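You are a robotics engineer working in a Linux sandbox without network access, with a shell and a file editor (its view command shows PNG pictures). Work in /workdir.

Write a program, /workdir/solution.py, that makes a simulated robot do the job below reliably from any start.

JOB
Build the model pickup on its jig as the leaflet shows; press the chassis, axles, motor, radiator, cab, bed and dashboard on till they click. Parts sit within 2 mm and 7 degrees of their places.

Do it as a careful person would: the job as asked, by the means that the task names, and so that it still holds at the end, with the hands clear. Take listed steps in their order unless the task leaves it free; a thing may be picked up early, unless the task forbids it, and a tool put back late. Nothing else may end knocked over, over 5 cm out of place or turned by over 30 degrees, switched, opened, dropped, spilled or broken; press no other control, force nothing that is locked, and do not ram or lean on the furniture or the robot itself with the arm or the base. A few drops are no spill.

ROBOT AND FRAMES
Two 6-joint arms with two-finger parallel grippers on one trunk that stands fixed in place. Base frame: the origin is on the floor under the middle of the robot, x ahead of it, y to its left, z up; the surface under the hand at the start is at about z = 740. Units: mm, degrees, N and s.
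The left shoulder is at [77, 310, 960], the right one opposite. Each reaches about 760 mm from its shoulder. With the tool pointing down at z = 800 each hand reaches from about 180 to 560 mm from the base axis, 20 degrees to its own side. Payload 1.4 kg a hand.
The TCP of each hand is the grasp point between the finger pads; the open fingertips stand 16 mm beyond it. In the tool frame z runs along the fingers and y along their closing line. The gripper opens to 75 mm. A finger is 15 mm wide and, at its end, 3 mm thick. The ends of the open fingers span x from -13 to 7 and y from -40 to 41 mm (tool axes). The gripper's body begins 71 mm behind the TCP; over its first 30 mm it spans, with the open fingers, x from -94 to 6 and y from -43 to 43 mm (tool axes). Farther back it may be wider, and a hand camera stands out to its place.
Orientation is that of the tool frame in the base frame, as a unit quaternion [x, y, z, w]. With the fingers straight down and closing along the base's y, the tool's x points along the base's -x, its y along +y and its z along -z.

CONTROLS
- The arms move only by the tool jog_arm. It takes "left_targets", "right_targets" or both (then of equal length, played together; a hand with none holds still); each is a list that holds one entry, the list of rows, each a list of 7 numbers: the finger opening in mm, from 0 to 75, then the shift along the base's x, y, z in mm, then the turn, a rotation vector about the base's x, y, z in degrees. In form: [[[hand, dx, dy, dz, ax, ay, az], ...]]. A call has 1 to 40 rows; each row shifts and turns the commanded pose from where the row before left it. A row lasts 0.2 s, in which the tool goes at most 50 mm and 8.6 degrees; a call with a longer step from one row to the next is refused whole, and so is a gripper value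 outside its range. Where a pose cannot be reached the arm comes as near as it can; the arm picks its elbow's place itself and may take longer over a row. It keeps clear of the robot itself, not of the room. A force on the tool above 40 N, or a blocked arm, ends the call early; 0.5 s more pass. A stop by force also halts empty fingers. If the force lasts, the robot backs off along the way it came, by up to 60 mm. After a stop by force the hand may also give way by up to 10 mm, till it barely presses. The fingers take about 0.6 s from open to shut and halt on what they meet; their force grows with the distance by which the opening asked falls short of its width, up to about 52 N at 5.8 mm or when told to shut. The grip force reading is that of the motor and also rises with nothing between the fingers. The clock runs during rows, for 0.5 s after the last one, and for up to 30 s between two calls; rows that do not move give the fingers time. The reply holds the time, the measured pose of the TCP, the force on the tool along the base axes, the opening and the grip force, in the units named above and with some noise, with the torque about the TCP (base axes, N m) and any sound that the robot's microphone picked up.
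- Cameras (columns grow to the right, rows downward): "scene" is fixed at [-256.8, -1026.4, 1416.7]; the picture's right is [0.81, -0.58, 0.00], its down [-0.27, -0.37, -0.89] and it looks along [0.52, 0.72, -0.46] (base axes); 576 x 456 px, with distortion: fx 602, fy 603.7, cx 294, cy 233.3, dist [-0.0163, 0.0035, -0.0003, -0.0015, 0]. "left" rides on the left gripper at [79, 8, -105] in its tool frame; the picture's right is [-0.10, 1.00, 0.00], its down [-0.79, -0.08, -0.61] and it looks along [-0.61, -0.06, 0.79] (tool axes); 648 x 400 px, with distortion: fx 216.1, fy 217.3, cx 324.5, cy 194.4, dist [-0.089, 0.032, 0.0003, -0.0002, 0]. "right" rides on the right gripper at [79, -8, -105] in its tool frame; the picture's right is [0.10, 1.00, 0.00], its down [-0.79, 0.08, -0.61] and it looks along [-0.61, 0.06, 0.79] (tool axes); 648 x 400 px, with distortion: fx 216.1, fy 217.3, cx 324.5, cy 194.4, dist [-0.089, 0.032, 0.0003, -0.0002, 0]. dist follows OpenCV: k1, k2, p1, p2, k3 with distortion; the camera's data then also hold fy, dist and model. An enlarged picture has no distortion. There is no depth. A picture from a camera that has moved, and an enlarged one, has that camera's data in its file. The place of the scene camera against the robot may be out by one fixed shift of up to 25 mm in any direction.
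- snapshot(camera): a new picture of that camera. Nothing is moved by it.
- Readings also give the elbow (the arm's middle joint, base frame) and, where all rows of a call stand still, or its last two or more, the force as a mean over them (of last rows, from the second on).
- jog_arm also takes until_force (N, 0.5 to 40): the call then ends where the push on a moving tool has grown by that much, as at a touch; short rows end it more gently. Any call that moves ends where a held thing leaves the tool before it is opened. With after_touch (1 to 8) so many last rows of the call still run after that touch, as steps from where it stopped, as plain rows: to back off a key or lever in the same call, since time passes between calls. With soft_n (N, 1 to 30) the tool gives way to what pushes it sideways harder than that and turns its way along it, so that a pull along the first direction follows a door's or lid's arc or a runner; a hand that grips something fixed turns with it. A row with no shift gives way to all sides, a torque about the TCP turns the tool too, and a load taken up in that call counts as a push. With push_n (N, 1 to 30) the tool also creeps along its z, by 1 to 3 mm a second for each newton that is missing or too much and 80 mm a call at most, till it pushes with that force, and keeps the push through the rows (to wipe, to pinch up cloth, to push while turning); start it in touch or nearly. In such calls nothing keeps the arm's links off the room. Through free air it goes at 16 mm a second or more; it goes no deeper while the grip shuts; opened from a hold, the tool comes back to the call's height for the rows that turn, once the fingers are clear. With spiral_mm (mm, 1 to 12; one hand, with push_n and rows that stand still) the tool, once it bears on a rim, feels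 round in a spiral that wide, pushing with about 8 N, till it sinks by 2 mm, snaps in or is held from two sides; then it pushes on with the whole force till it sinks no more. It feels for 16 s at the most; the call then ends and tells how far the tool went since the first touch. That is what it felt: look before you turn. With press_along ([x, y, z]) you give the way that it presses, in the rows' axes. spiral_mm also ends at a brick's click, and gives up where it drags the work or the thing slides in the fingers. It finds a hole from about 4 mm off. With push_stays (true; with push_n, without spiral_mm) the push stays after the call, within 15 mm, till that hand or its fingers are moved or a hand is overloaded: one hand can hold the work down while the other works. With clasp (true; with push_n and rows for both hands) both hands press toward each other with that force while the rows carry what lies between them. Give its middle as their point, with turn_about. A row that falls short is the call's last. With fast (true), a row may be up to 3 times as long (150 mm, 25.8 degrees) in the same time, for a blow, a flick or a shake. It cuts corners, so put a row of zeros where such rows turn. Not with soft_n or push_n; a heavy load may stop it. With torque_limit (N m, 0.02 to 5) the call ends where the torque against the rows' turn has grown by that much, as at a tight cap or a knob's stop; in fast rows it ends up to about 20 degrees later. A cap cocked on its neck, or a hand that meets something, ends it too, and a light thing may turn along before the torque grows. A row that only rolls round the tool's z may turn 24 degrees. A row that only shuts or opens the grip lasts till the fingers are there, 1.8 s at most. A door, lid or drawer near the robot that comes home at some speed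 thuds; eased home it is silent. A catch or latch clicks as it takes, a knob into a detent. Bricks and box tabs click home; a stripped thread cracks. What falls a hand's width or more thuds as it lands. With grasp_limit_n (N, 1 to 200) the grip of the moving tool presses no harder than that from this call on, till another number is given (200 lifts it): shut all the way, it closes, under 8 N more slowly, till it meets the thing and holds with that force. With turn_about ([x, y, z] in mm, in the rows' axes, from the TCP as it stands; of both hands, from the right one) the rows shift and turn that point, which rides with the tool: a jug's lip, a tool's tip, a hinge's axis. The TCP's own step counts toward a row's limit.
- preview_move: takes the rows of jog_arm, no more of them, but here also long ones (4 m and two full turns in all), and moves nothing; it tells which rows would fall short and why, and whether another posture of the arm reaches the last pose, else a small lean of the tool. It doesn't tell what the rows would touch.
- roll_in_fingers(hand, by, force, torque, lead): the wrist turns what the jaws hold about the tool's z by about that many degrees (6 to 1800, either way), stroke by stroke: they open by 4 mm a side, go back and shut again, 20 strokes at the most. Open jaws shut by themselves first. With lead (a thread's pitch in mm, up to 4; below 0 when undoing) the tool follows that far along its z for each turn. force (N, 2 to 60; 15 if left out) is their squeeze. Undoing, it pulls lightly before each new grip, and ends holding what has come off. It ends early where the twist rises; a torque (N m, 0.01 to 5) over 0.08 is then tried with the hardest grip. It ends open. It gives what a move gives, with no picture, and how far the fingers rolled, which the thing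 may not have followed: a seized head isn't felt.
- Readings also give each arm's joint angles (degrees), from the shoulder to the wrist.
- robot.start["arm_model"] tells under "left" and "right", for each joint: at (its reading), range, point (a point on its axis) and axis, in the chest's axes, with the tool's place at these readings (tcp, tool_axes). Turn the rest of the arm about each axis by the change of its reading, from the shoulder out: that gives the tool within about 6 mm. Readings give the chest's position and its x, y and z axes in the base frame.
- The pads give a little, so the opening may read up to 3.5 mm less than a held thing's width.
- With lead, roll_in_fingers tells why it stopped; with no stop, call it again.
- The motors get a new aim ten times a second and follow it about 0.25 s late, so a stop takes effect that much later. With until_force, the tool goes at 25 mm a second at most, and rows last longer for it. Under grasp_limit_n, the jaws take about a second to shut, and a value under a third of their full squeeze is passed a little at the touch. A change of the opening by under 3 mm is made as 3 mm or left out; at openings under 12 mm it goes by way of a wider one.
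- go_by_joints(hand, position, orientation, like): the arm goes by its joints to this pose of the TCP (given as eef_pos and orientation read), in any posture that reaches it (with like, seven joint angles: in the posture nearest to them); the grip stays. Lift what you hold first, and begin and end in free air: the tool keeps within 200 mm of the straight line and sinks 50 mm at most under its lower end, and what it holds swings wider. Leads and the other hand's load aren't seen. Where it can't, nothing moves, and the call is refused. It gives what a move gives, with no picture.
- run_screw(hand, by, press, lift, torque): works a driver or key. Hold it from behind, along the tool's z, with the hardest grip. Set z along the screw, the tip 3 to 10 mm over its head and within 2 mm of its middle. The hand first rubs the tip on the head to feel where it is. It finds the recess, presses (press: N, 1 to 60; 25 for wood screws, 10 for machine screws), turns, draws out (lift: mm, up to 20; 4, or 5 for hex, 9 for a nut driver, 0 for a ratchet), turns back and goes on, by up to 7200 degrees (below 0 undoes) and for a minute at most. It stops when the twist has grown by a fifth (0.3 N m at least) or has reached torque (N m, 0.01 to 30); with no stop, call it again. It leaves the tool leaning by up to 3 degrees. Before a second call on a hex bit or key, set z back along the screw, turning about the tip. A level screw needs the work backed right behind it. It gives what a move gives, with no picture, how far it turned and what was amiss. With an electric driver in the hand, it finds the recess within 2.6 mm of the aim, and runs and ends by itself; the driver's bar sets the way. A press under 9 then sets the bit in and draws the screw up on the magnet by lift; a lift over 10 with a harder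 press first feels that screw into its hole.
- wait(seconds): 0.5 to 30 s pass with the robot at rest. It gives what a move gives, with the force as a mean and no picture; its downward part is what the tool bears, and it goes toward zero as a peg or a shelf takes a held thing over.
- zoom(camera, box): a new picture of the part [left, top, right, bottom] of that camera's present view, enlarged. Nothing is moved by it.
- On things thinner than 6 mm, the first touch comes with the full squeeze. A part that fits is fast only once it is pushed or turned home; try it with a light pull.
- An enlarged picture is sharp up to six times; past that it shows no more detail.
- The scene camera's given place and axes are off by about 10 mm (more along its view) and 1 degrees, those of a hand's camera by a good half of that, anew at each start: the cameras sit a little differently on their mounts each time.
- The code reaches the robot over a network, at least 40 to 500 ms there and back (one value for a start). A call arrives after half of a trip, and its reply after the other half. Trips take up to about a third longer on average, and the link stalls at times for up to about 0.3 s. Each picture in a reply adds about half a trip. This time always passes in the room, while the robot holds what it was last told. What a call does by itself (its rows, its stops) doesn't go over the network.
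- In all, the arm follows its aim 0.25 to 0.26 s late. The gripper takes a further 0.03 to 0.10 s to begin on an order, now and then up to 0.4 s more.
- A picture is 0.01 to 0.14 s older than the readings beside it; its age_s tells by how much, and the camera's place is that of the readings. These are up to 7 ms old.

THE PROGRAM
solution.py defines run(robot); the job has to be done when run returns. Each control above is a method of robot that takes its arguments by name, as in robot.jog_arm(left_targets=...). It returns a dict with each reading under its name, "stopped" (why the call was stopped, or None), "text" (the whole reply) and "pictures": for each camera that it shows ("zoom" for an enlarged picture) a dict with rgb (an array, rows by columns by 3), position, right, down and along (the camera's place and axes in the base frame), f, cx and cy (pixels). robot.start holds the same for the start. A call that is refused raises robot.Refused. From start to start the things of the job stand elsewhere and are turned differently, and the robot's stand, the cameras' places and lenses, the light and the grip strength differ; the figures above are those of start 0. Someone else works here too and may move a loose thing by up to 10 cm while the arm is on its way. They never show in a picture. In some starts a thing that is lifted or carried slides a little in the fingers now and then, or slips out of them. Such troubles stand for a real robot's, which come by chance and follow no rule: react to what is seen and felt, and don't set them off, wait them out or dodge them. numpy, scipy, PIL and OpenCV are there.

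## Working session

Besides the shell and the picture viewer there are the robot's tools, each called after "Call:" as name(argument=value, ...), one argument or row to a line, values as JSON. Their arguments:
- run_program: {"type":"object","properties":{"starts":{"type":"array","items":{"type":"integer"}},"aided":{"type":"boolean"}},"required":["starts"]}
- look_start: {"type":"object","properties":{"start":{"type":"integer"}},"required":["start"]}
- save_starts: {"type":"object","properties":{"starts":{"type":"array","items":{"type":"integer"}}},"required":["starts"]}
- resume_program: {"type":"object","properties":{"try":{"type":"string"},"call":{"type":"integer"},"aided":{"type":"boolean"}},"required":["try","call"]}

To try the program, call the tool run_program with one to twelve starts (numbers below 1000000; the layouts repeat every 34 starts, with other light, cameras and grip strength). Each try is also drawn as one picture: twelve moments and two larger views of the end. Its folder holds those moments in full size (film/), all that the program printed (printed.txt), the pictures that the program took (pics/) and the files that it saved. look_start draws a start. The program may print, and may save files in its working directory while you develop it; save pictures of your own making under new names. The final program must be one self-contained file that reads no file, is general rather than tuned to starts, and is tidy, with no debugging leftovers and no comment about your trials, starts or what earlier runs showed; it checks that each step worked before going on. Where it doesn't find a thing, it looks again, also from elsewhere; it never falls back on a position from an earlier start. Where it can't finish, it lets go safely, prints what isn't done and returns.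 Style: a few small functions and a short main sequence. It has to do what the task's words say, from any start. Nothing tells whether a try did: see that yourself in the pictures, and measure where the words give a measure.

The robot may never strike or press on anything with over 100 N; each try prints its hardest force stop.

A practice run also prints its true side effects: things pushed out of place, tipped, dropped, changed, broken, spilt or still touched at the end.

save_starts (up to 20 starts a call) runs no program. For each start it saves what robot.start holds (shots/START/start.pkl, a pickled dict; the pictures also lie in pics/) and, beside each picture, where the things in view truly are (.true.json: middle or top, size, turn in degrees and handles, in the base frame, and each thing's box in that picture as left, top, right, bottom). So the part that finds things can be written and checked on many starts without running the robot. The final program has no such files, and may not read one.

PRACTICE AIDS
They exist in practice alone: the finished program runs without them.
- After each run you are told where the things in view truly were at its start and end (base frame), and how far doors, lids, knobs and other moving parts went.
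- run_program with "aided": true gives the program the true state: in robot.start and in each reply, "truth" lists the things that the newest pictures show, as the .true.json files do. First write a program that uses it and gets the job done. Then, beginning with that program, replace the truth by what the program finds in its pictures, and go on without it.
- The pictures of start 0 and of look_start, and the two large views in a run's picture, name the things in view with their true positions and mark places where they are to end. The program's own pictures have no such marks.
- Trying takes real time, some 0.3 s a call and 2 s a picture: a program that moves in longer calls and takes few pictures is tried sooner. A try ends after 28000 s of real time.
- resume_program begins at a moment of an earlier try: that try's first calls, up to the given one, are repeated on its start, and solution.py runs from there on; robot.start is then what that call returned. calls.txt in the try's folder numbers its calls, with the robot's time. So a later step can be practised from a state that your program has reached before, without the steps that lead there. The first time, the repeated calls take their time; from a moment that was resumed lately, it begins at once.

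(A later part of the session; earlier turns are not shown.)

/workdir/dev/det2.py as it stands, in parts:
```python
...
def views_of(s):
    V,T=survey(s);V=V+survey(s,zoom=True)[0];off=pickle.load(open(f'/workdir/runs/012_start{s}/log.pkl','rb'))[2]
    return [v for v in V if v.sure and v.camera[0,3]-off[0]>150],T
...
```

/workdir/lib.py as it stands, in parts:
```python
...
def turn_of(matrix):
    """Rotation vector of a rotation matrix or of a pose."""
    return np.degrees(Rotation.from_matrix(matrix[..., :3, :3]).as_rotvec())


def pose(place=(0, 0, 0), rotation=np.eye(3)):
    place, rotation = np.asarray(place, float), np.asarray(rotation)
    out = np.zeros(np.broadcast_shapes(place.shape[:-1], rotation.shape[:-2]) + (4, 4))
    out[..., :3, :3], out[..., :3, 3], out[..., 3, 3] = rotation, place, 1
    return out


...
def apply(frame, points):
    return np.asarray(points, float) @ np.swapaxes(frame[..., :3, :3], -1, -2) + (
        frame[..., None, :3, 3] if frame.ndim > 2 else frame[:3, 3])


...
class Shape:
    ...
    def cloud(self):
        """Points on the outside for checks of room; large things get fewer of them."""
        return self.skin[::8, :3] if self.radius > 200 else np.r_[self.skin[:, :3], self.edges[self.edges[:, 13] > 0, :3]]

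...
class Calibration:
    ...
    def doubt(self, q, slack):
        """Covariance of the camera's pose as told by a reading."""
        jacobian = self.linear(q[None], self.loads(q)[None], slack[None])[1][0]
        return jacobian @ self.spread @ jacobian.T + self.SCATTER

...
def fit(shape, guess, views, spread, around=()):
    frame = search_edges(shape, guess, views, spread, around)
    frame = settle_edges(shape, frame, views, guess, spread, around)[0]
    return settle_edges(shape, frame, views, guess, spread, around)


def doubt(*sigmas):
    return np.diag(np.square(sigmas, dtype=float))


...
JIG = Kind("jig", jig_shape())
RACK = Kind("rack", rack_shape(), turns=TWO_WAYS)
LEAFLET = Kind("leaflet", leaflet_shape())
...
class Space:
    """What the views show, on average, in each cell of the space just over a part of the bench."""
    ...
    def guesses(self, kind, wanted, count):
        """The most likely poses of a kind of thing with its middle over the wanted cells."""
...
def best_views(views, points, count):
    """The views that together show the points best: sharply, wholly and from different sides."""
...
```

```bash
cd /workdir && cat src/06_fitting.py src/07_kinds.py src/08_bench.py
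```

```text
# ---------------------------------------------------------------- fitting shapes to pictures

def tones(view):
    """The picture on a scale on which an edge is about as strong in a shadow as in the light."""
    if not hasattr(view, "tones"):
        view.tones = np.log(cv2.GaussianBlur(view.rgb.astype(np.float32), (0, 0), 0.8) + 25)
    return view.tones


def in_sight(view, points, around):
    """Which world points lie in the picture and are not hidden by the (shape, pose) pairs around."""
    eye, seen = view.camera[:3, 3], view.inside(view.pixels(points), 3)
    for shape, frame in [*around, *getattr(view, "hand", ())]:
        back, tried = inv(frame), np.flatnonzero(seen)
        seen[tried] = ~shape.hides(apply(back, points[tried]), apply(back, eye))
    return seen


def edge_profiles(shape, frame, view, around, reach, step, most):
    """For the shape's edge points in a view: their weights, how a step of its pose moves them across their
    edges, and how clear an edge the picture has at each offset across them (offsets in mm at the shape)."""
    edges = shape.seen_edges(apply(inv(frame), view.camera[:3, 3]))
    edges = edges[::len(edges) // most + 1]
    points = apply(frame, edges[:, :3])
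    seen = in_sight(view, points, around)
    edges, points = edges[seen], points[seen]
    if len(points) < 3:
        return np.zeros(0), np.zeros((0, 6)), np.zeros((0, 2 * round(reach / step) + 1), np.float32)
    along, ways = edges[:, 4:7] @ frame[:3, :3].T, unit(points - view.camera[:3, 3])
    across = unit(np.cross(along, ways))
    pixels = view.pixels(points)
    per_across, per_along = view.pixels(points + across) - pixels, view.pixels(points + np.cross(ways, across)) - pixels
    scale = np.median(norm(per_across, axis=1))
    offsets = np.arange(-round(reach / step) - 1, round(reach / step) + 2) * step
    image = tones(view) if step * scale < 1.5 else cv2.GaussianBlur(tones(view), (0, 0), 0.5 * step * scale)
    line = pixels[:, None] + per_across[:, None] * offsets[:, None]
    lanes = [sample(image, line + per_along[:, None] * k * max(0.5, 1.5 / scale)) for k in (-1, 0, 1)]
    slope = norm(sum(lane[:, 2:] - lane[:, :-2] for lane in lanes), axis=2) / 6 * max(1, 1 / (step * scale))
    wobble = norm((lanes[0] - lanes[2])[:, 1:-1], axis=2) / 3
    floor = cv2.blur(slope, (2 * round(max(0.8, 5 / scale) / step) + 1, 1))
    clear = np.maximum(slope - 0.8 * floor - 0.5 * wobble, 0) * view.inside(line[:, 1:-1])
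    weight = np.minimum(edges[:, 3], 1.5) * norm(np.cross(along, ways), axis=1)
    lever = points - apply(frame, shape.middle)
    return weight, np.c_[across, np.radians(np.cross(lever, across))], clear / (clear + 0.04)


def gather_profiles(shape, frame, views, around, reach, step, most):
    return map(np.concatenate, zip(*(edge_profiles(shape, frame, view, around, reach, step, most) for view in views)))


def stepped(shape, frame, step):
    """The pose after a step about the shape's middle."""
    return moved(frame @ pose(shape.middle), step) @ pose(-shape.middle)


def search_edges(shape, frame, views, spread, around):
    """The pose within the spread (a covariance) at which the shape's edges best meet those of the pictures."""
    sigma = np.sqrt(np.diag(spread))
    reach = min(2.5 * np.hypot(sigma[:3].max(), np.radians(sigma[3:].max()) * shape.radius), 12) + 0.5
    step = max(reach / 30, 0.15)
    weight, jacobian, clear = gather_profiles(shape, frame, views, around, reach, step, 500 // len(views) + 60)
    if len(weight) < 10:
        return frame
    rng, root = np.random.default_rng(0), np.linalg.cholesky(spread)
    start = np.arange(len(weight)) * (clear.shape[1] + 2)
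    best = np.zeros((1, 6))
    for width, count in ((1, 1500), (0.35, 700), (0.15, 500), (0.06, 400)):
        blurred = cv2.GaussianBlur(cv2.dilate(clear, np.ones((1, 2 * round(width * reach / step / 14) + 1))), (0, 0),
                                   0.5 + width * reach / step / 20, sigmaY=1e-3)
        table = np.pad(blurred - blurred.mean(1, keepdims=True), ((0, 0), (1, 1))).ravel()
        tries = np.r_[best, best[rng.integers(len(best), size=count)] + width * rng.normal(size=(count, 6))]
        offsets = np.rint((tries @ (jacobian @ root / step).T).clip(-clear.shape[1] // 2, clear.shape[1] // 2 + 1)).astype(int)
        score = table[offsets + start + clear.shape[1] // 2 + 1] @ weight / weight.sum() - 0.002 * (tries ** 2).sum(1)
        best = tries[np.argsort(-score)[:12]]
    return stepped(shape, frame, root @ best[0])


def settle_edges(shape, frame, views, guess, spread, around):
    """Least squares on the nearest edges. Gives the pose, its covariance and the share of edges that were found."""
    scale = max(view.focal[0] / norm(view.camera[:3, 3] - frame[:3, 3]) for view in views)
    step, prior = max(0.1, 0.5 / scale), np.linalg.inv(spread)
    weight, jacobian, clear = gather_profiles(shape, frame, views, around, 14 * step, step, 500)
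    if len(weight) < 10:
        return frame, spread, 0.0
    offsets, change = np.arange(-14, 15) * step, np.zeros(6)
    off_guess = step_to(guess @ pose(shape.middle), frame @ pose(shape.middle))
    for width in np.array([5, 5, 4, 4, 3, 3, 2.5, 2.5, 2.5, 2.5]) * step:
        near = clear ** 2 * np.exp(-0.5 * ((offsets - (jacobian @ change)[:, None]) / width) ** 2)
        found, trust = near @ offsets / (near.sum(1) + 1e-9), weight * near.max(1) / (4 * step) ** 2
        information = jacobian.T @ (jacobian * trust[:, None]) + prior
        change = np.linalg.solve(information, jacobian.T @ (trust * found) - prior @ off_guess)
    return stepped(shape, frame, change), np.linalg.inv(information), weight @ np.sqrt(near.max(1)) / weight.sum()


def fit(shape, guess, views, spread, around=()):
    frame = search_edges(shape, guess, views, spread, around)
    frame = settle_edges(shape, frame, views, guess, spread, around)[0]
    return settle_edges(shape, frame, views, guess, spread, around)


def doubt(*sigmas):
    return np.diag(np.square(sigmas, dtype=float))


# ---------------------------------------------------------------- kinds of things and how they can lie

ONE_WAY, TWO_WAYS = spin(2, [0]), spin(2, [0, 180])
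ROUND = (spin(1, np.arange(0, 360, 15)) @ TWO_WAYS[:, None]).reshape(-1, 4, 4)


@dataclass(eq=False)
class Kind:
    """A kind of thing. The turns leave it as it is; a grip is (closing axis, width, cost, places for the pads)."""
    name: str
    shape: Shape
    count: int = 1
    turns: np.ndarray = field(default_factory=lambda: ONE_WAY)
    grips: tuple = ()

    @cached_property
    def weight_middle(self):
        return np.average(self.shape.middles, 0, [solid.hull.volume for solid in self.shape.solids])

    @cached_property
    def rests(self):
        """Its poses at rest on a flat top, upright first, each with the tilt at which it topples."""
        hull, middle, found = ConvexHull(self.shape.corners), self.weight_middle, []
        for down in np.r_[[-Z], np.unique(hull.equations[:, :3].round(3), axis=0)]:
            rest = pose(rotation=Rotation.align_vectors([-Z], [down])[0].as_matrix())
            corners = apply(rest, self.shape.outline)
            rest[:3, 3] = -np.r_[apply(rest, middle)[:2], corners[:, 2].min()]
            corners = apply(rest, self.shape.outline)
            foot = cv2.convexHull(corners[corners[:, 2] < 0.25, :2].astype(np.float32))
            found.append((rest, np.degrees(np.arctan2(cv2.pointPolygonTest(foot, (0, 0), True), apply(rest, middle)[2]))))
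        rests = found[:1]
        for rest, steadiness in sorted(found[1:], key=lambda item: -item[1]) if self.grips else ():
            if steadiness > 7 and all(((other @ self.turns)[:, 2, :3] @ rest[2, :3]).max() < 0.95 for other, _ in rests):
                rests.append((rest, steadiness))
        return rests


JIG = Kind("jig", jig_shape())
RACK = Kind("rack", rack_shape(), turns=TWO_WAYS)
LEAFLET = Kind("leaflet", leaflet_shape())
CHASSIS = Kind("chassis", chassis_shape(), grips=(1,))
AXLE = Kind("axle", axle_shape(), 2, TWO_WAYS, (1,))
WHEEL = Kind("wheel", wheel_shape(), 4, ROUND, (1,))
MOTOR = Kind("motor", motor_shape(), grips=(1,))
RADIATOR = Kind("radiator", radiator_shape(), grips=(1,))
CAB = Kind("cab", cab_shape(), grips=(1,))
SEAT = Kind("seat", seat_shape(), 2, grips=(1,))
DASHBOARD = Kind("dashboard", dashboard_shape(), grips=(1,))
WINDSHIELD = Kind("windshield", windshield_shape(), 1, TWO_WAYS, (1,))
BED = Kind("bed", bed_shape(), grips=(1,))
TANK = Kind("tank", tank_shape(), 1, TWO_WAYS, (1,))
ROLL_BAR = Kind("roll bar", roll_bar_shape(), 1, TWO_WAYS, (1,))
BUMPER = Kind("bumper", bumper_shape(), 2, grips=(1,))
KINDS = [JIG, RACK, LEAFLET, CHASSIS, AXLE, WHEEL, MOTOR, RADIATOR, CAB, SEAT, DASHBOARD, WINDSHIELD, BED, TANK, ROLL_BAR, BUMPER]


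# ---------------------------------------------------------------- the bench and the room on it

@dataclass(eq=False)
class Thing:
    kind: Kind
    pose: np.ndarray
    spread: np.ndarray = None
    quality: float = 0.0
    loose: bool = True

    @property
    def middle(self):
        return apply(self.pose, self.kind.shape.middle)

    def outside(self, points, reach):
        return self.kind.shape.depth(apply(inv(self.pose), points), reach)


def ground(points):
    """Height of the mat or the table under points."""
    on_mat = (abs(points[..., 0] - MAT_DEPTH / 2) < MAT_DEPTH / 2 + 3) & (abs(points[..., 1]) < MAT_HALF_WIDTH + 3)
    return np.where(on_mat, 0.0, -MAT_THICKNESS)


def room_in(shape, frame, points, reach):
    """How near the points come to a shape, up to the reach."""
    local = apply(inv(frame), points)
    near = ((local > shape.corners.min(0) - reach) & (local < shape.corners.max(0) + reach)).all(1)
    return shape.depth(local[near], reach).min(initial=reach)


def room_below(corners, frames):
    points = apply(frames, corners)
    return (points[..., 2] - ground(points)).min(-1)


def arm_balls(arm, q):
    """Middles of balls of 55 mm that cover the forearm."""
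    frames = links(arm.side, q)
    elbow, wrist = (apply(arm.calibration.base, frames[k][..., :3, 3]) for k in (2, 3))
    return np.stack([wrist + share * (elbow - wrist) for share in (0, 0.25, 0.5)], -2)


def room_at_trunk(arm, tools):
    """How near the hand comes to the shelf on which the arms stand."""
    points = apply(inv(arm.calibration.base) @ tools, hand_shape(50).outline)
    return np.maximum(points[..., 0] - 130, points[..., 2] - 900).min(-1)


class Bench:
    """What stands on the table."""

    def __init__(self):
        self.things, self.clutter = [], np.zeros((0, 3))

    def around(self, *but):
        return [(thing.kind.shape, thing.pose) for thing in self.things if thing not in but]

    def points(self, *but):
        return np.vstack([self.clutter, *(apply(frame, shape.cloud) for shape, frame in self.around(*but))])

    def room_on_way(self, arm, postures, points, load):
        """The least room of the arm and of its load, a (shape, pose in the tool's frame) pair, in these postures."""
        tools, least = arm.calibration.tool(postures, 0), 15.0
        for tool, balls in zip(tools, arm_balls(arm, postures)):
            for shape, frame in [(hand_shape(round(arm.gap)), tool)] + [(shape, tool @ held) for shape, held in load]:
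                high = points[points[:, 2] > apply(frame, shape.outline)[:, 2].min() - least]
                least = min(least, room_in(shape, frame, high, least), room_below(shape.outline, frame))
            high = points[points[:, 2] > balls[:, 2].min() - 70]
            least = min(least, norm(high[:, None] - balls, axis=2).min(initial=np.inf) - 55)
        return min(least, room_at_trunk(arm, tools).min())

    def travel(self, arm, tool, *but, load=()):
        """Moves an arm through free air to a pose, by the lowest way that leaves it room."""
        points, start, goal, ways = self.points(*but), arm.q, arm.exact_joints(tool), []
        needed = self.room_on_way(arm, np.array([start, goal]), points, load) - 1
        for height, inward in ((0, 0), (70, 0), (100, 0), (130, 0), (170, 0), (130, 50), (170, 100), (220, 150)):
            stops = [start, *(arm.raised(q, height, inward) for q in (start, goal)), goal]
            postures = np.vstack([np.linspace(a, b, int(abs(b - a).max() / 2.5) + 2) for a, b in zip(stops, stops[1:])])
            ways.append((self.room_on_way(arm, postures, points, load) if joint_margin(postures).min() > 0 else -99, stops))
            if ways[-1][0] >= needed:
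                break
        stops = max(ways, key=lambda way: way[0])[1]
        return arm.through([q for last, q in zip(stops, stops[1:]) if abs(q - last).max() > 0.01], rest=2)

    def vantages(self, arm, spots, distance):
        """Reachable tool poses in which the camera looks at one of the spots past the fingers."""
        angles = np.array(list(itertools.product(range(-165, 180, 15), range(-45, 60, 15), (-30, 0, 30))))
        tools = tool_down((0, 0, 0), *angles.T)
        cameras = tools @ arm.calibration.mount
        places = np.array(spots)[:, None] - apply(cameras, [distance * unit(np.array([0, -0.45, 1]))])[:, 0]
        tools = pose(places, tools[:, :3, :3]).reshape(-1, 4, 4)
        usable = (joint_margin(arm.joints(tools)) > 5) & (room_at_trunk(arm, tools) > 15)
        return tools[usable & (room_below(hand_shape(OPEN).outline, tools) > 30)]

    def go_and_look(self, arm, tools, spots, views, least_height=0):
        """Takes a picture from the one of the poses that adds most to what the views show of the spots."""
        cameras, spots = tools @ arm.calibration.mount, np.array(spots)
        worth, ways = worth_of_sight(cameras, spots)
        for view in views:
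            known, known_ways = worth_of_sight(view.camera[None], spots)
            worth *= 1 - 0.95 * np.minimum(known, 1) * np.exp(5 * ((ways * known_ways).sum(-1) - 1))
        postures, points = arm.joints(tools), self.points()
        worth = worth.mean(1) * (1 - abs(postures - arm.q).max(1) / 600)
        worth *= room_below(hand_shape(OPEN).outline, tools) > least_height
        for k in np.argsort(-worth)[:300]:
            if worth[k] > 0 and self.room_on_way(arm, postures[k:k + 1], points, ()) >= 15:
                self.travel(arm, tools[k])
                return arm.look()
        return None


def worth_of_sight(cameras, spots):
    """How well cameras see spots (steeply, from near by, and clear of the hand), and from which directions."""
    local, ways = apply(inv(cameras), spots), unit(cameras[:, None, :3, 3] - spots)
    x, y = np.moveaxis(local[..., :2] / np.maximum(local[..., 2:], 1), -1, 0)
    free = (abs(x) < 1.4) & (y > -0.85) & (y < np.where(abs(x) > 0.9, 0.8, -0.05))
    return free * np.clip((ways[..., 2] - 0.4) / 0.35, 0, 1) * 300 / np.maximum(norm(local, axis=-1), 250), ways
```

```bash
cd /workdir && cat src/09_finding.py dev/common.py dev/x4.py dev/v.py dev/det2.py build.py
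```

```text
# ---------------------------------------------------------------- finding things

# Mean and spread of log(red / green), log(blue / green) and log(green), each against the mat's.
PAINTS = np.array([(-0.11, -0.37, -0.7, 0.05, 0.10, 0.55), (-0.11, -0.40, 0.7, 0.05, 0.07, 0.30), (-0.09, -0.33, 0.2, 0.06, 0.16, 0.60),
                   (-0.12, -0.36, 0.4, 0.05, 0.09, 0.55), (1.00, -0.45, -0.7, 0.45, 0.28, 0.70), (0.12, -1.40, 0.0, 0.13, 0.45, 0.80),
                   (0.15, -0.85, 0.1, 0.09, 0.17, 0.65), (0.02, -0.65, 0.2, 0.10, 0.14, 0.80), (-0.5, -0.08, 0.2, 0.15, 0.11, 0.60),
                   (-0.23, -0.30, 0.1, 0.08, 0.13, 0.45)], np.float32)
BACKGROUNDS = np.array([(0, 0, 0, 0.035, 0.07, 0.25), (0.02, 0.06, -0.5, 0.04, 0.08, 0.3), (-0.02, -0.62, 0.6, 0.05, 0.09, 0.3)], np.float32)
EDGE_WAYS = np.r_[spin(2, np.arange(8) * 22.5)[:, :3, 0], [Z]]
CELL, LEVEL = 2, 3


def paint_odds(view):
    """For each pixel and paint, how much more it looks like that paint than like the bare bench (0 to 1);
    last, how much it looks like the bare bench."""
    if not hasattr(view, "odds"):
        red, green, blue = np.moveaxis(np.log(cv2.GaussianBlur(view.rgb, (0, 0), 0.7).astype(np.float32) + 4) - view.mat, -1, 0)
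        hues = red - green, blue - green, green
        *paints, lit, shaded, wood = (np.exp(-0.5 * sum(((hue - mean) / spread) ** 2 for hue, mean, spread in zip(hues, row, row[3:])))
                                      for row in np.r_[PAINTS, BACKGROUNDS])
        bare = 3 * (lit + shaded + wood)
        view.odds = (255 * np.dstack([paint / (paint + bare * (k != WOOD) + 0.05) for k, paint in enumerate(paints)]
                                     + [bare / (bare + 0.1)])).astype(np.uint8)
    return view.odds


def clues(view):
    """The paints' odds and the strength of edges along each of the edge ways, as planes of a picture, all
    weighed by how well the pixels see the bench; last, that weight."""
    rows, columns = np.indices(view.size[::-1], np.float32)
    rays = unit(np.dstack([(np.dstack([columns, rows]) - view.centre) / view.focal, 1 + 0 * rows])).astype(np.float32)
    down = -rays @ view.camera[2, :3].astype(np.float32)
    weight = np.clip((down - 0.4) / 0.35, 0, 1) * down * np.float32(view.focal[0] / view.camera[2, 3])
    weight *= cv2.erode(view.shown, np.ones((7, 7)))
    dx, dy = (cv2.Sobel(tones(view), -1, *order, scale=1 / 8) for order in ((1, 0), (0, 1)))
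    xx, yy, xy = ((a * b).sum(2) for a, b in ((dx, dx), (dy, dy), (dx, dy)))
    strength, angle = np.sqrt(xx + yy), np.arctan2(2 * xy, xx - yy) / 2
    strength = np.maximum(strength - 0.6 * cv2.blur(strength, (9, 9)) - 0.015, 0)
    across = unit(np.cross(rays, np.dstack([-np.sin(angle), np.cos(angle), 0 * angle])))
    ways = (EDGE_WAYS @ view.camera[:3, :3]).T.astype(np.float32)
    match = np.maximum(1 - (across @ ways) ** 2 / (0.16 * (1.02 - (rays @ ways) ** 2)), 0)
    width = 2 * round(1.2 * view.focal[0] / view.camera[2, 3]) + 1
    edges = cv2.dilate(match * (255 * strength / (strength + 0.04))[..., None], cv2.getStructuringElement(cv2.MORPH_ELLIPSE, (width, width)))
    return np.dstack([paint_odds(view), edges, 1 + 0 * rows]) * weight[..., None]


class Space:
    """What the views show, on average, in each cell of the space just over a part of the bench."""

    def __init__(self, views, low, high):
        self.low, size = np.array(low, float), tuple(np.subtract(high, low).astype(int) // CELL)
        self.places = np.dstack(np.meshgrid(*(start + CELL * np.arange(count) for start, count in zip(low, size))))
        heights = np.arange(-MAT_THICKNESS, 49, LEVEL)
        sums = np.zeros((len(heights), size[1], size[0], len(PAINTS) + len(EDGE_WAYS) + 2), np.float32)
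        for view in map(View.straightened, views):
            planes, lens = clues(view), view.lens @ inv(view.camera)[:3]
            for total, z in zip(sums, heights):
                warp = lens @ np.array([[CELL, 0, low[0]], [0, CELL, low[1]], [0, 0, z], [0, 0, 1]])
                total += cv2.warpPerspective(planes, warp, size, flags=cv2.INTER_LINEAR | cv2.WARP_INVERSE_MAP)
        means = np.moveaxis(sums[..., :-1] / (sums[..., -1:] + 0.1), -1, 1).astype(np.uint8)
        self.ground, steps = ground(self.places), MAT_THICKNESS // LEVEL
        self.cells = np.ascontiguousarray(np.where(self.ground == 0, means[steps:], means[:-steps]))
        self.seen = sums[steps, ..., -1] > 0.3

    def match(self, marks, yaws, cells):
        """The mean of the planes at the marks (x, y, z, plane), turned by the yaws and set at the cells."""
        turns, which = np.unique(yaws, return_inverse=True)
        dx, dy, level = np.moveaxis(np.rint(apply(spin(2, turns), marks[:, :3]) / (CELL, CELL, LEVEL)), -1, 0)
        first = len(PAINTS) + 1
        planes = np.where((marks[:, 3] >= first) & (marks[:, 3] < first + 8),
                          first + np.rint(marks[:, 3] - first + turns[:, None] / 22.5) % 8, marks[:, 3])
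        offsets = (np.stack([level, planes, dy, dx], -1) @ self.cells.strides).astype(np.int32)
        total = np.zeros(np.broadcast_shapes(which.shape, cells.shape), np.int16)
        for offset in offsets.T:
            total += self.cells.take(offset[which] + cells, mode="clip")
        return total / np.float32(255 * len(marks))

    def scores(self, kind, rest, wanted):
        """For the wanted cells, how well a kind of thing in one of its rests fits there, and at which yaw."""
        frame, marks = kind.rests[rest][0], pattern(kind, rest)
        alike = np.sum((frame @ kind.turns)[:, 2, :3] @ frame[2, :3] > 0.99)
        yaws = np.linspace(0, 360 / alike, int(np.clip(1.6 * kind.shape.radius, 36, 120) / alike) + 2)[:-1, None]
        cells = np.flatnonzero(wanted).astype(np.int32)[None]
        for every, keep in ((12, 40000), (4, 6000), (1, 6000)):
            on_edges, on_skin, beside = (self.match(some[every // 2::every], yaws, cells) for some in marks)
            score = (on_edges + 0.5 * (on_skin - beside)).ravel()
            best = np.argpartition(-score, min(keep, len(score) - 1))[:keep]
            yaws, cells = (np.broadcast_to(values, on_edges.shape).ravel()[best] for values in (yaws, cells))
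        order = np.argsort(score[best])
        found = np.zeros((2, wanted.size))
        found[:, cells[order]] = score[best][order], yaws[order]
        return found.reshape(2, *wanted.shape)

    def guesses(self, kind, wanted, count):
        """The most likely poses of a kind of thing with its middle over the wanted cells."""
        paint = np.bincount(pattern(kind, 0)[1][:, 3].astype(int)).argmax()
        width = 2 * int(kind.shape.radius / CELL / 2) + 1
        wanted = wanted & (cv2.dilate(self.cells[1:8, paint].max(0), np.ones((width, width))) > 60)
        found = []
        for rest, (frame, _) in enumerate(kind.rests if wanted.any() else ()):
            score, yaw = self.scores(kind, rest, wanted)
            found += [(score[at] + 0.03 * (rest == 0), spin(2, yaw[at], (*self.places[at], self.ground[at])) @ frame)
                      for at in map(tuple, np.argwhere((score > 0.25) & (score >= cv2.dilate(score, np.ones((9, 9))))))]
        return sorted(found, key=lambda guess: -guess[0])[:count]


def spread_out(rows, weights, count):
    """So many of the rows, drawn evenly by their weights."""
    return rows[np.searchsorted(np.cumsum(weights), (np.arange(count) + 0.5) / count * weights.sum())]


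@lru_cache(None)
def pattern(kind, rest):
    """Marks (x, y, z, plane) for a thing at rest as seen from above: on its edges, on its skin, and beside it."""
    shape, frame = kind.shape, kind.rests[rest][0]
    ways = np.r_[[Z], (spin(2, np.arange(15, 360, 60)) @ spin(1, 30))[:, :3, 2]]
    eyes = apply(inv(frame), 1000 * ways)
    edges = np.vstack([shape.seen_edges(eye) for eye in eyes])
    along, places = edges[:, 4:7] @ frame[:3, :3].T, apply(frame, edges[:, :3])
    upright = abs(along[:, 2]) > 0.85
    way = np.where(upright, 8, np.degrees(np.arctan2(along[:, 1], along[:, 0])) / 22.5 % 8 * 0.999)
    weights = edges[:, 3] * np.where(upright, 0.5, abs(along[:, 2]) < 0.45) * (places[:, 2] < 48)
    on_edges = spread_out(np.c_[places, len(PAINTS) + 1 + way], weights, 80)
    skins = [shape.seen_skin(eye, 3) for eye in eyes]
    weights = np.concatenate([skin[:, 3:6] @ unit(eye) for skin, eye in zip(skins, eyes)]).clip(0)
    skin = np.vstack(skins)
    places = apply(frame, skin[:, :3])
    on_skin = spread_out(np.c_[places, skin[:, 7]], weights * (places[:, 2] < 48), 50)
    beside = np.repeat(on_edges[:, :3], 8, 0) + 5 * np.tile(spin(2, np.arange(0, 360, 45))[:, :3, 0], (len(on_edges), 1))
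    covered = np.mean([shape.hides(apply(inv(frame), beside - 100 * way), eye) for way, eye in zip(ways, eyes)], 0)
    paint = np.bincount(on_skin[:, 3].astype(int)).argmax()
    return on_edges, on_skin, spread_out(np.c_[beside, np.full(len(beside), paint)], (covered < 0.3) * (1 - covered), 40)


def best_views(views, points, count):
    """The views that together show the points best: sharply, wholly and from different sides."""
    middle = points.mean(0)
    ways = np.array([view.camera[:3, 3] - middle for view in views])
    worth = np.array([view.focal[0] * view.inside(view.pixels(points)).mean() ** 3 for view in views]) / norm(ways, axis=1)
    worth = np.sqrt(worth) * np.clip(unit(ways)[:, 2] - 0.2, 0.01, 0.5)
    checked, chosen = np.zeros(len(views), bool), []
    while len(chosen) < count and worth.max() > 0.02:
        k = worth.argmax()
        if checked[k]:
            chosen.append(views[k])
            worth *= 1 - np.exp(12 * (unit(ways) @ unit(ways[k]) - 1))
        else:
            worth[k] *= in_sight(views[k], points, ()).mean() ** 3
            checked[k] = True
    return chosen


def paint_support(shape, frame, views, around):
    """How well the pictures' colours agree with those of the shape, from 0 to 1."""
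    total = np.array([0, 1e-6])
    for view in views:
        eye = apply(inv(frame), view.camera[:3, 3])
        skin = shape.seen_skin(eye, len(shape.skin) // 400 + 1)
        skin = skin[in_sight(view, apply(frame, skin[:, :3]), around)]
        column, row = np.rint(view.pixels(apply(frame, skin[:, :3]))).astype(int).T
        weight = (skin[:, 3:6] * unit(eye - skin[:, :3])).sum(1)
        total += weight @ paint_odds(view)[row, column, skin[:, 7].astype(int)] / 255, weight.sum()
    return total[0] / total[1]


def ways_to_lie(shape, frame):
    """A pose, and the same tipped over the mat's rim or the table's edge if it is near them; each with its doubt."""
    middle, found = apply(frame, shape.middle), []
    corners = apply(frame, shape.outline)
    for outward, rim, height in ((-X, 0, 0), (Y, MAT_HALF_WIDTH, 0), (-Y, MAT_HALF_WIDTH, 0), (-X, TABLE_RIM, -MAT_THICKNESS)):
        beyond = corners @ outward - rim
        if beyond.min() < 4 and middle @ outward - rim > -6:
            for tilt in (0, 11, 22):
                tipped = stepped(shape, frame, np.r_[0, 0, 0, tilt * np.cross(Z, outward)])
                lowest = (apply(tipped, shape.outline)[:, 2].min() + MAT_THICKNESS) if tilt and not height else 0
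                found.append((moved(tipped, -lowest * Z), doubt(2.5, 2.5, 2.5, 5, 5, 6)))
    return found or [(frame, doubt(1.5, 1.5, 2 if shape is WHEEL.shape else 0.6, 1, 1, min(5, 200 / shape.radius)))]


def examine(kind, guess, views, around):
    """The thing that fits the views best near a guess, with the quality of its fit."""
    shape, fits = kind.shape, []
    views = best_views(views, apply(guess, shape.outline[::len(shape.outline) // 12 + 1]), 4)
    for start, spread in ways_to_lie(shape, guess) if views else ():
        frame, spread, support = fit(shape, start, views, spread, around)
        fits.append(Thing(kind, frame, spread, support + 0.3 * (paint_support(shape, frame, views, around) - 0.6)))
    return max(fits, key=lambda thing: thing.quality, default=Thing(kind, guess))
import pickle,time
np.set_printoptions(precision=2,suppress=True,linewidth=200)
SURVEY=[(310,200,970,0,-5,0),(330,330,940,50,-5,0),(300,120,930,-50,-5,15),(380,220,920,0,15,-20),(350,80,900,100,0,0),(330,60,900,-60,20,0),(330,200,880,90,20,15),(360,150,900,0,-15,20)]
def park(a): a.through([joints_for(a.side,tool_down((250,-430*a.side,1000),0,0))])
def up(a,h=170):
    T=a.tool
    if T[2,3]<h-5: a.through([a.joints(moved(T,(0,0,h-T[2,3])))],rest=0)
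def calibrate(a,truths=None):
    s=a.side;V=[]
    for (x,y,z,yaw,lean,sw) in SURVEY:
        a.through([joints_for(s,tool_down((x,-y*s,z),yaw*s,lean,sw*s))]);V.append(a.look())
    return V
def vantage(a,p,az,lean,dist=170,upangle=20,sw=0):
    T=tool_down((0,0,0),az,lean,sw);C=T@a.calibration.mount
    ray=C[:3,:3]@np.array([0,-np.sin(np.radians(upangle)),np.cos(np.radians(upangle))])
    T[:3,3]=np.asarray(p,float)-ray*dist-C[:3,3]
    return T
HANDPTS=np.array([(x,y,z) for x,z in ((7,16),(-13,16),(-94,-71),(6,-71),(-94,-101),(-44,-166),(-100,-200),(-10,-200),(90,-105)) for y in ((-40,40) if z>0 else (-70,70) if z>-102 else (-35,35))])
def safe(a,T,low=48):
    P=apply(T,HANDPTS);B=apply(inv(a.calibration.base),P)
    q=a.joints(T)
    return P[:,2].min()>low and not ((P[:,0]>320+0.3*P[:,2])&(abs(P[:,1])<240)).any() and not ((B[:,0]<175)&(B[:,2]<900)).any() and joint_margin(q)>4 and not ((P[:,1]<-340)&(P[:,0]>300)&(P[:,2]<110)).any()
class Spy:
    """keeps the truth lists of the replies"""
    def __init__(s,robot): s.r=robot;s.start=robot.start;s.truth=list(robot.start.get('truth',[]));s.Refused=robot.Refused
    def __getattr__(s,k):
        f=getattr(s.r,k)
        def g(*a,**kw):
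            r=f(*a,**kw)
            if k in('snapshot','zoom'):
                for t in r.get('truth',[]):
                    s.truth=[u for u in s.truth if not(u['name']==t['name'] and norm(np.subtract(u['centre'],t['centre']))<12)]+[t]
            return r
        return g
def dump(v): return dict(v.__dict__)
def world_offset(R,L):
    o=np.mean([apply(a.calibration.base,shoulder(a.side))-shoulder(a.side) for a in(R,L)],0)
    return np.array([np.round((o[0]+237)/50)*50-237,np.round((o[1]-90)/50)*50+90,-746])
def run(robot):
    robot=Spy(robot);R=Arm(robot,'right');L=Arm(robot,'left');log=[];B=Bench();t0=time.time()
    park(R);park(L);V=[]
    def rec(a,v,tag):
        d=dump(v);d['hand']=None;log.append(dict(tag=tag,wide=d,tool=v.hand[0][1],arm=a.name));V.append(v)
        if tag=='second': log[-1]['zs']=[dump(View(robot.zoom(camera=a.name,box=b)['pictures']['zoom'],v.camera)) for b in([0,0,324,200],[324,0,648,200])]
    for a in (R,L):
        for (x,y,z,yaw,lean,sw) in [(310,200,970,0,-5,0),(330,330,940,50,-5,0),(300,120,930,-50,-5,15),(380,200,920,0,15,-20),(350,80,900,100,0,0)]:
            s=a.side;a.through([joints_for(s,tool_down((x,-y*s,z),yaw*s,lean,sw*s))]);rec(a,a.look(),'first')
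        park(a)
    B.things.append(Thing(Kind('leaflet',leaflet_shape()),pose((332,0,0)),False))
    spots=np.array([(x,y,10) for x in range(0,381,95) for y in range(-380,381,95) if x<330 or abs(y)>220],float)
    for a in (L,R):
        tools=B.vantages(a,spots[::2],270)
        for k in range(7):
            own=spots[spots[:,1]*a.side<50]
            v=B.go_and_look(a,tools,own,V,90);rec(a,v,'second')
        B.travel(a,a.calibration.base@tool_down((250,-430*a.side,1000)))
    pickle.dump((log,robot.truth,world_offset(R,L),[a.calibration.values for a in (R,L)]),open('log.pkl','wb'))
import sys,pickle; sys.path.insert(0,'/workdir')
from lib import *
from mont import mont
np.set_printoptions(precision=2,suppress=True,linewidth=200)
def undump(d):
    v=View.__new__(View);v.__dict__.update(d);return v
def load(run):
    L=pickle.load(open(f'/workdir/runs/{run}/log.pkl','rb'))
    log=L[0] if isinstance(L,tuple) else L
    for l in log:
        for k in('wide','zoom'):
            if k in l: l[k]=undump(l[k])
    return log
def bgr(v,flip=True):
    im=(v.rgb if hasattr(v,'rgb') else v)[...,::-1]
    return np.ascontiguousarray(im[::-1,::-1] if flip else im)
def blueprint(views,frame,axis,value,ur,vr,res=8,mode='median',gamma=0.7,grid=5):
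    """plane of the part's frame; u to the right, v up. axis 2: u=x,v=y; axis 0: u=y,v=z; axis 1: u=x,v=z"""
    U,V=np.meshgrid(np.arange(ur[0],ur[1],1/res),np.arange(vr[1],vr[0],-1/res))
    P=np.stack({2:[U,V,0*U+value],0:[0*U+value,U,V],1:[U,0*U+value,V]}[axis],-1)
    W=P@frame[:3,:3].T+frame[:3,3];ims=[]
    for v in views:
        px=v.pixels(W);im=cv2.remap(v.rgb,px.astype(np.float32),None,cv2.INTER_CUBIC).astype(np.float32);im[~v.inside(px)]=np.nan;ims.append(im)
    import warnings;warnings.simplefilter('ignore')
    im=np.nan_to_num((np.nanmedian if mode=='median' else np.nanmean)(ims,0))
    im=(255*(im/255)**gamma).astype(np.uint8)[...,::-1].copy()
    for u in range(int(np.ceil(ur[0]/grid))*grid,int(ur[1])+1,grid):
        x=int(round((u-ur[0])*res))
        for v in range(int(np.ceil(vr[0]/grid))*grid,int(vr[1])+1,grid):
            y=int(round((vr[1]-v)*res));cv2.drawMarker(im,(x,y),(0,255,0),cv2.MARKER_CROSS,5 if u%10==0 and v%10==0 else 2)
        if u%10==0: cv2.putText(im,str(u),(x-8,im.shape[0]-3),0,.4,(0,255,255))
    for v in range(int(np.ceil(vr[0]/10))*10,int(vr[1])+1,10): cv2.putText(im,str(v),(1,int((vr[1]-v)*res)+4),0,.4,(0,255,255))
    return im
def zooms(L,*tags): return [l['zoom'] for l in L if l['tag'] in tags]
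def steep(views,p,axis,lim):
    return [v for v in views if unit(v.camera[:3,3]-p)@axis>lim]
def overlay(view,things,flip=True,gamma=0.8,col=(0,255,0),crop=None):
    im=(255*(view.rgb[...,::-1]/255)**gamma).astype(np.uint8).copy()
    for k,(shape,frame) in enumerate(things):
        e=shape.seen_edges(apply(inv(frame),view.camera[:3,3]));P=apply(frame,e[:,:3])
        ok=in_sight(view,P,[t for j,t in enumerate(things) if j!=k]);T=e[:,4:7]@frame[:3,:3].T*e[:,3:4]*0.22
        for a,b in zip(view.pixels(P-T)[ok],view.pixels(P+T)[ok]):
            cv2.line(im,tuple((a*16).round().astype(int).tolist()),tuple((b*16).round().astype(int).tolist()),col,1,cv2.LINE_AA,4)
    if crop:
        c=view.pixels(apply(things[0][1],things[0][0].middle));h=np.array(crop)//2
        c=np.clip(c,h,view.size-h).astype(int);im=im[c[1]-h[1]:c[1]+h[1],c[0]-h[0]:c[0]+h[0]]
    return np.ascontiguousarray(im[::-1,::-1]) if flip else im
def close0(tag):
    C=pickle.load(open('/workdir/close0.pkl','rb'))
    return [View(l['zooms'][0],l['W']) for l in C if l['tag']==tag and l['good']]
def survey(s,run='012',zoom=False):
    log,truth,off,cal=pickle.load(open(f'/workdir/runs/{run}_start{s}/log.pkl','rb'));V=[]
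    for l in log:
        for d in ([l['wide']] if not zoom else l.get('zs',[])):
            v=undump(d);v.hand=[(hand_shape(75),l['tool'])];v.sure=l['wide']['sure'];v.tag=l['tag'];v.mat=mat_colour(l['wide']['rgb']);V.append(v)
    for t in truth: t['w']=np.array(t['centre'])+off
    return V,truth
from det import *
def views_of(s):
    V,T=survey(s);V=V+survey(s,zoom=True)[0];off=pickle.load(open(f'/workdir/runs/012_start{s}/log.pkl','rb'))[2]
    return [v for v in V if v.sure and v.camera[0,3]-off[0]>150],T
if __name__=='__main__':
  for s in map(int,sys.argv[1:]):
    V,T=views_of(s);t=time.time();S=Space(V,(-50,-440),(420,420));t1=time.time();out=[]
    want=S.seen&(cv2.erode(S.cells[1:5,len(PAINTS)].min(0),np.ones((3,3)))<150)&(S.places[...,0]>-40)&~((S.places[...,0]>328)&(abs(S.places[...,1])<215))
    for k in KINDS:
        G=S.guesses(k,want if k.grips else S.seen,k.count+4 if k.grips else 1);tr=[t['w'] for t in T if NAME[t['name'].split()[-1]] is k];o=[]
        for sc,F in G:
            th=examine(k,F,V,());d=min([norm(th.middle-w) for w in tr],default=99)
            o.append(('*' if d<6 else '')+'%d/%d'%(sc*100,th.quality*100)+('' if d<6 else '(%d,%d)'%tuple(th.middle[:2])))
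        out.append(k.name+' '+' '.join(o))
    print(s,'%.1f %.1f'%(t1-t,time.time()-t1),'\n  '.join(out),flush=True)
import glob,sys
src=''.join(open(f).read() for f in sorted(glob.glob('/workdir/src/*.py')))
extra=''.join('\n\n'+open(f).read() for f in sys.argv[1:])
open('/workdir/solution.py','w').write(src+extra)
open('/workdir/lib.py','w').write(src)
```

View /workdir/start0/pics/000_scene.png

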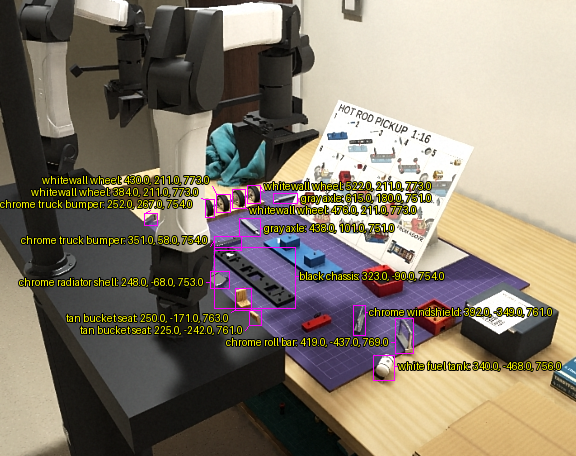

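```bash
cd /workdir && ls pics runs shots | head -80; ls runs/006_start0 runs/006_start0/pics | head -30; cat dev/det.py mont.py
```

```text
pics:

runs:
002_start0
003_start0
004_start0
005_start0
005_start12
006_start0
007_start12
007_start16
007_start2
008_start11
008_start16
009_start11
009_start16
010_start0
011_start2
012_start0
012_start10
012_start15
012_start18
012_start3
012_start4
012_start5
012_start6
012_start7
012_start8

shots:
0
1
10
11
12
13
14
15
16
17
18
19
2
3
4
5
6
7
8
9
runs/006_start0:
calls.txt
film
film.png
printed.txt
solution.py
from v import *
import time,warnings;warnings.simplefilter('ignore')
NAME={'bumper':BUMPER,'seat':SEAT,'windshield':WINDSHIELD,'bar':ROLL_BAR,'tank':TANK,'chassis':CHASSIS,'axle':AXLE,'motor':MOTOR,'wheel':WHEEL,'shell':RADIATOR}
if __name__=='__main__':
  for s in map(int,sys.argv[2:]):
    V,T=survey(s)
    if sys.argv[1]=='z': V=V+survey(s,zoom=True)[0]
    V=[v for v in V if v.sure];t=time.time();S=Space(V,(-50,-440),(420,420));t1=time.time();want=S.seen&(cv2.erode(S.cells[1:5,len(PAINTS)].min(0),np.ones((3,3)))<150)&(S.places[...,0]>-40)&~((S.places[...,0]>328)&(abs(S.places[...,1])<215));print(want.mean());cv2.imwrite('w%d.png'%s,np.hstack([S.cells[2,len(PAINTS)],want*255]).astype(np.uint8));out=[]
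    for k in KINDS:
        G=[(sc,int(np.argmax([F[2,:3]@r[2,:3] for r,_ in k.rests])),F) for sc,F in S.guesses(k,want if k.grips else S.seen,100)]
        tr=[t['w'] for t in T if NAME[t['name'].split()[-1]] is k]
        mid=np.array([apply(F,k.shape.middle) for _,_,F in G])
        if tr:
            d=np.array([norm((mid-w)[:,:2],axis=1) for w in tr]);wrong=d.min(0)>15
            out.append(k.name+' '+' '.join('%.2f/r%d/#%d'%(G[i][0],G[i][1],wrong[:i].sum()) if x[i]<8 else 'MISS' for x in d for i in [np.argmax(x<8)])+' w%.2f'%G[wrong.argmax()][0])
        else: out.append('%s (%d,%d) %.2f/r%d'%(k.name,*mid[0,:2],G[0][0],G[0][1]))
    print(s,'%.1f %.1f'%(t1-t,time.time()-t1),'; '.join(out),flush=True)
import sys, cv2, numpy as np
def mont(files, cols, out, scale=1.0, label=True):
    ims=[cv2.imread(f) if isinstance(f,str) else f for f in files]
    if scale!=1: ims=[cv2.resize(i,None,fx=scale,fy=scale,interpolation=cv2.INTER_AREA if scale<1 else cv2.INTER_CUBIC) for i in ims]
    h=max(i.shape[0] for i in ims); w=max(i.shape[1] for i in ims)
    rows=(len(ims)+cols-1)//cols
    o=np.zeros((rows*h,cols*w,3),np.uint8)
    for k,i in enumerate(ims):
        i=i.copy()
        if label and isinstance(files[k],str):
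            t=files[k].split('/')[-1][:-4]
            cv2.putText(i,t,(3,12),0,0.45,(0,0,0),3); cv2.putText(i,t,(3,12),0,0.45,(0,255,255),1)
        o[k//cols*h:k//cols*h+i.shape[0],k%cols*w:k%cols*w+i.shape[1]]=i
    cv2.imwrite(out,o)
if __name__=='__main__':
    mont(sys.argv[4:],int(sys.argv[2]),sys.argv[1],float(sys.argv[3]))ls: cannot access 'runs/006_start0/pics': No such file or directory
```

```bash
cd /workdir && python -c "import scipy; print(scipy.__version__); from scipy.optimize import milp"
cat > dev/leaf.py <<'E'
from det2 import *
import lib
for s in map(int,sys.argv[1:]):
    V,T=views_of(s);W=[v for v in V if v.dist.any()];t=time.time();S=Space(W,(100,-300),(420,400));o=[]
    for k in (LEAFLET,RACK,JIG):
        F=S.guesses(k,S.seen,1)[0][1];o.append(str(F[:2,3]))
        pts=apply(F,k.shape.cloud[::len(k.shape.cloud)//30]);pts=pts[pts[:,2]<120]
        vs=best_views(V,pts,6);r=[]
        for d in (-40,-20,0,20,40) if k is LEAFLET else (-8,0,8) if k is RACK else (0,):
            G=F@pose((0,d,0) if k is LEAFLET else (d,0,0))
            f,sp,q=fit(k.shape,G,vs,doubt(4,6,.5,.3,.3,1.5));r.append((q,f))
        q,f=max(r,key=lambda x:x[0]);o.append('-> %s %.1f q%.2f n%d (%s)'%(f[:3,3],turn_of(f)[2],q,len(vs),' '.join('%.2f'%x[0] for x in r)))
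    print(s,'%.1f'%(time.time()-t),' '.join(o))
E
cd dev && export OMP_NUM_THREADS=1 OPENBLAS_NUM_THREADS=1 && python leaf.py 0 4 7 8 10
```

```text
1.16.1
0 4.7 [332.45  30.  ] -> [331.85  -8.88  -2.15] 0.1 q0.68 n6 (0.68 0.67 0.56 0.52 0.50) [214. 300.] -> [215.55 299.64  -0.54] 0.0 q0.54 n6 (0.54 0.54 0.54) [216.     0.01] -> [214.95   0.09   0.12] 90.0 q0.67 n6 (0.67)
4 5.1 [332.45  34.  ] -> [331.47   0.47  -0.86] -0.1 q0.76 n6 (0.76 0.76 0.52 0.51 0.51) [214. 300.] -> [216.03 299.71  -0.54] -0.0 q0.61 n6 (0.61 0.61 0.61) [216.     0.01] -> [215.24   0.19   0.01] 90.0 q0.70 n6 (0.70)
7 4.3 [332.45  30.  ] -> [331.36   1.32  -1.56] 0.0 q0.75 n5 (0.75 0.75 0.55 0.47 0.51) [216. 300.] -> [215.72 299.98  -0.29] 0.0 q0.54 n6 (0.54 0.54 0.54) [214.     0.01] -> [215.19   0.03  -0.06] 89.9 q0.64 n6 (0.64)
8 4.4 [332.45  38.  ] -> [331.6    0.51  -1.16] -0.2 q0.82 n4 (0.82 0.82 0.57 0.57 0.63) [214. 300.] -> [216.17 300.16  -0.41] -0.0 q0.61 n6 (0.61 0.61 0.61) [214.     0.01] -> [215.29   0.12   0.01] 90.0 q0.73 n6 (0.73)
10 3.9 [332.45  32.  ] -> [331.28   0.03  -1.63] 0.3 q0.82 n3 (0.82 0.82 0.82 0.51 0.51) [214. 300.] -> [215.71 300.12  -0.47] -0.1 q0.61 n6 (0.61 0.61 0.61) [216.     0.01] -> [215.38   0.1   -0.13] 90.0 q0.67 n6 (0.67)
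```

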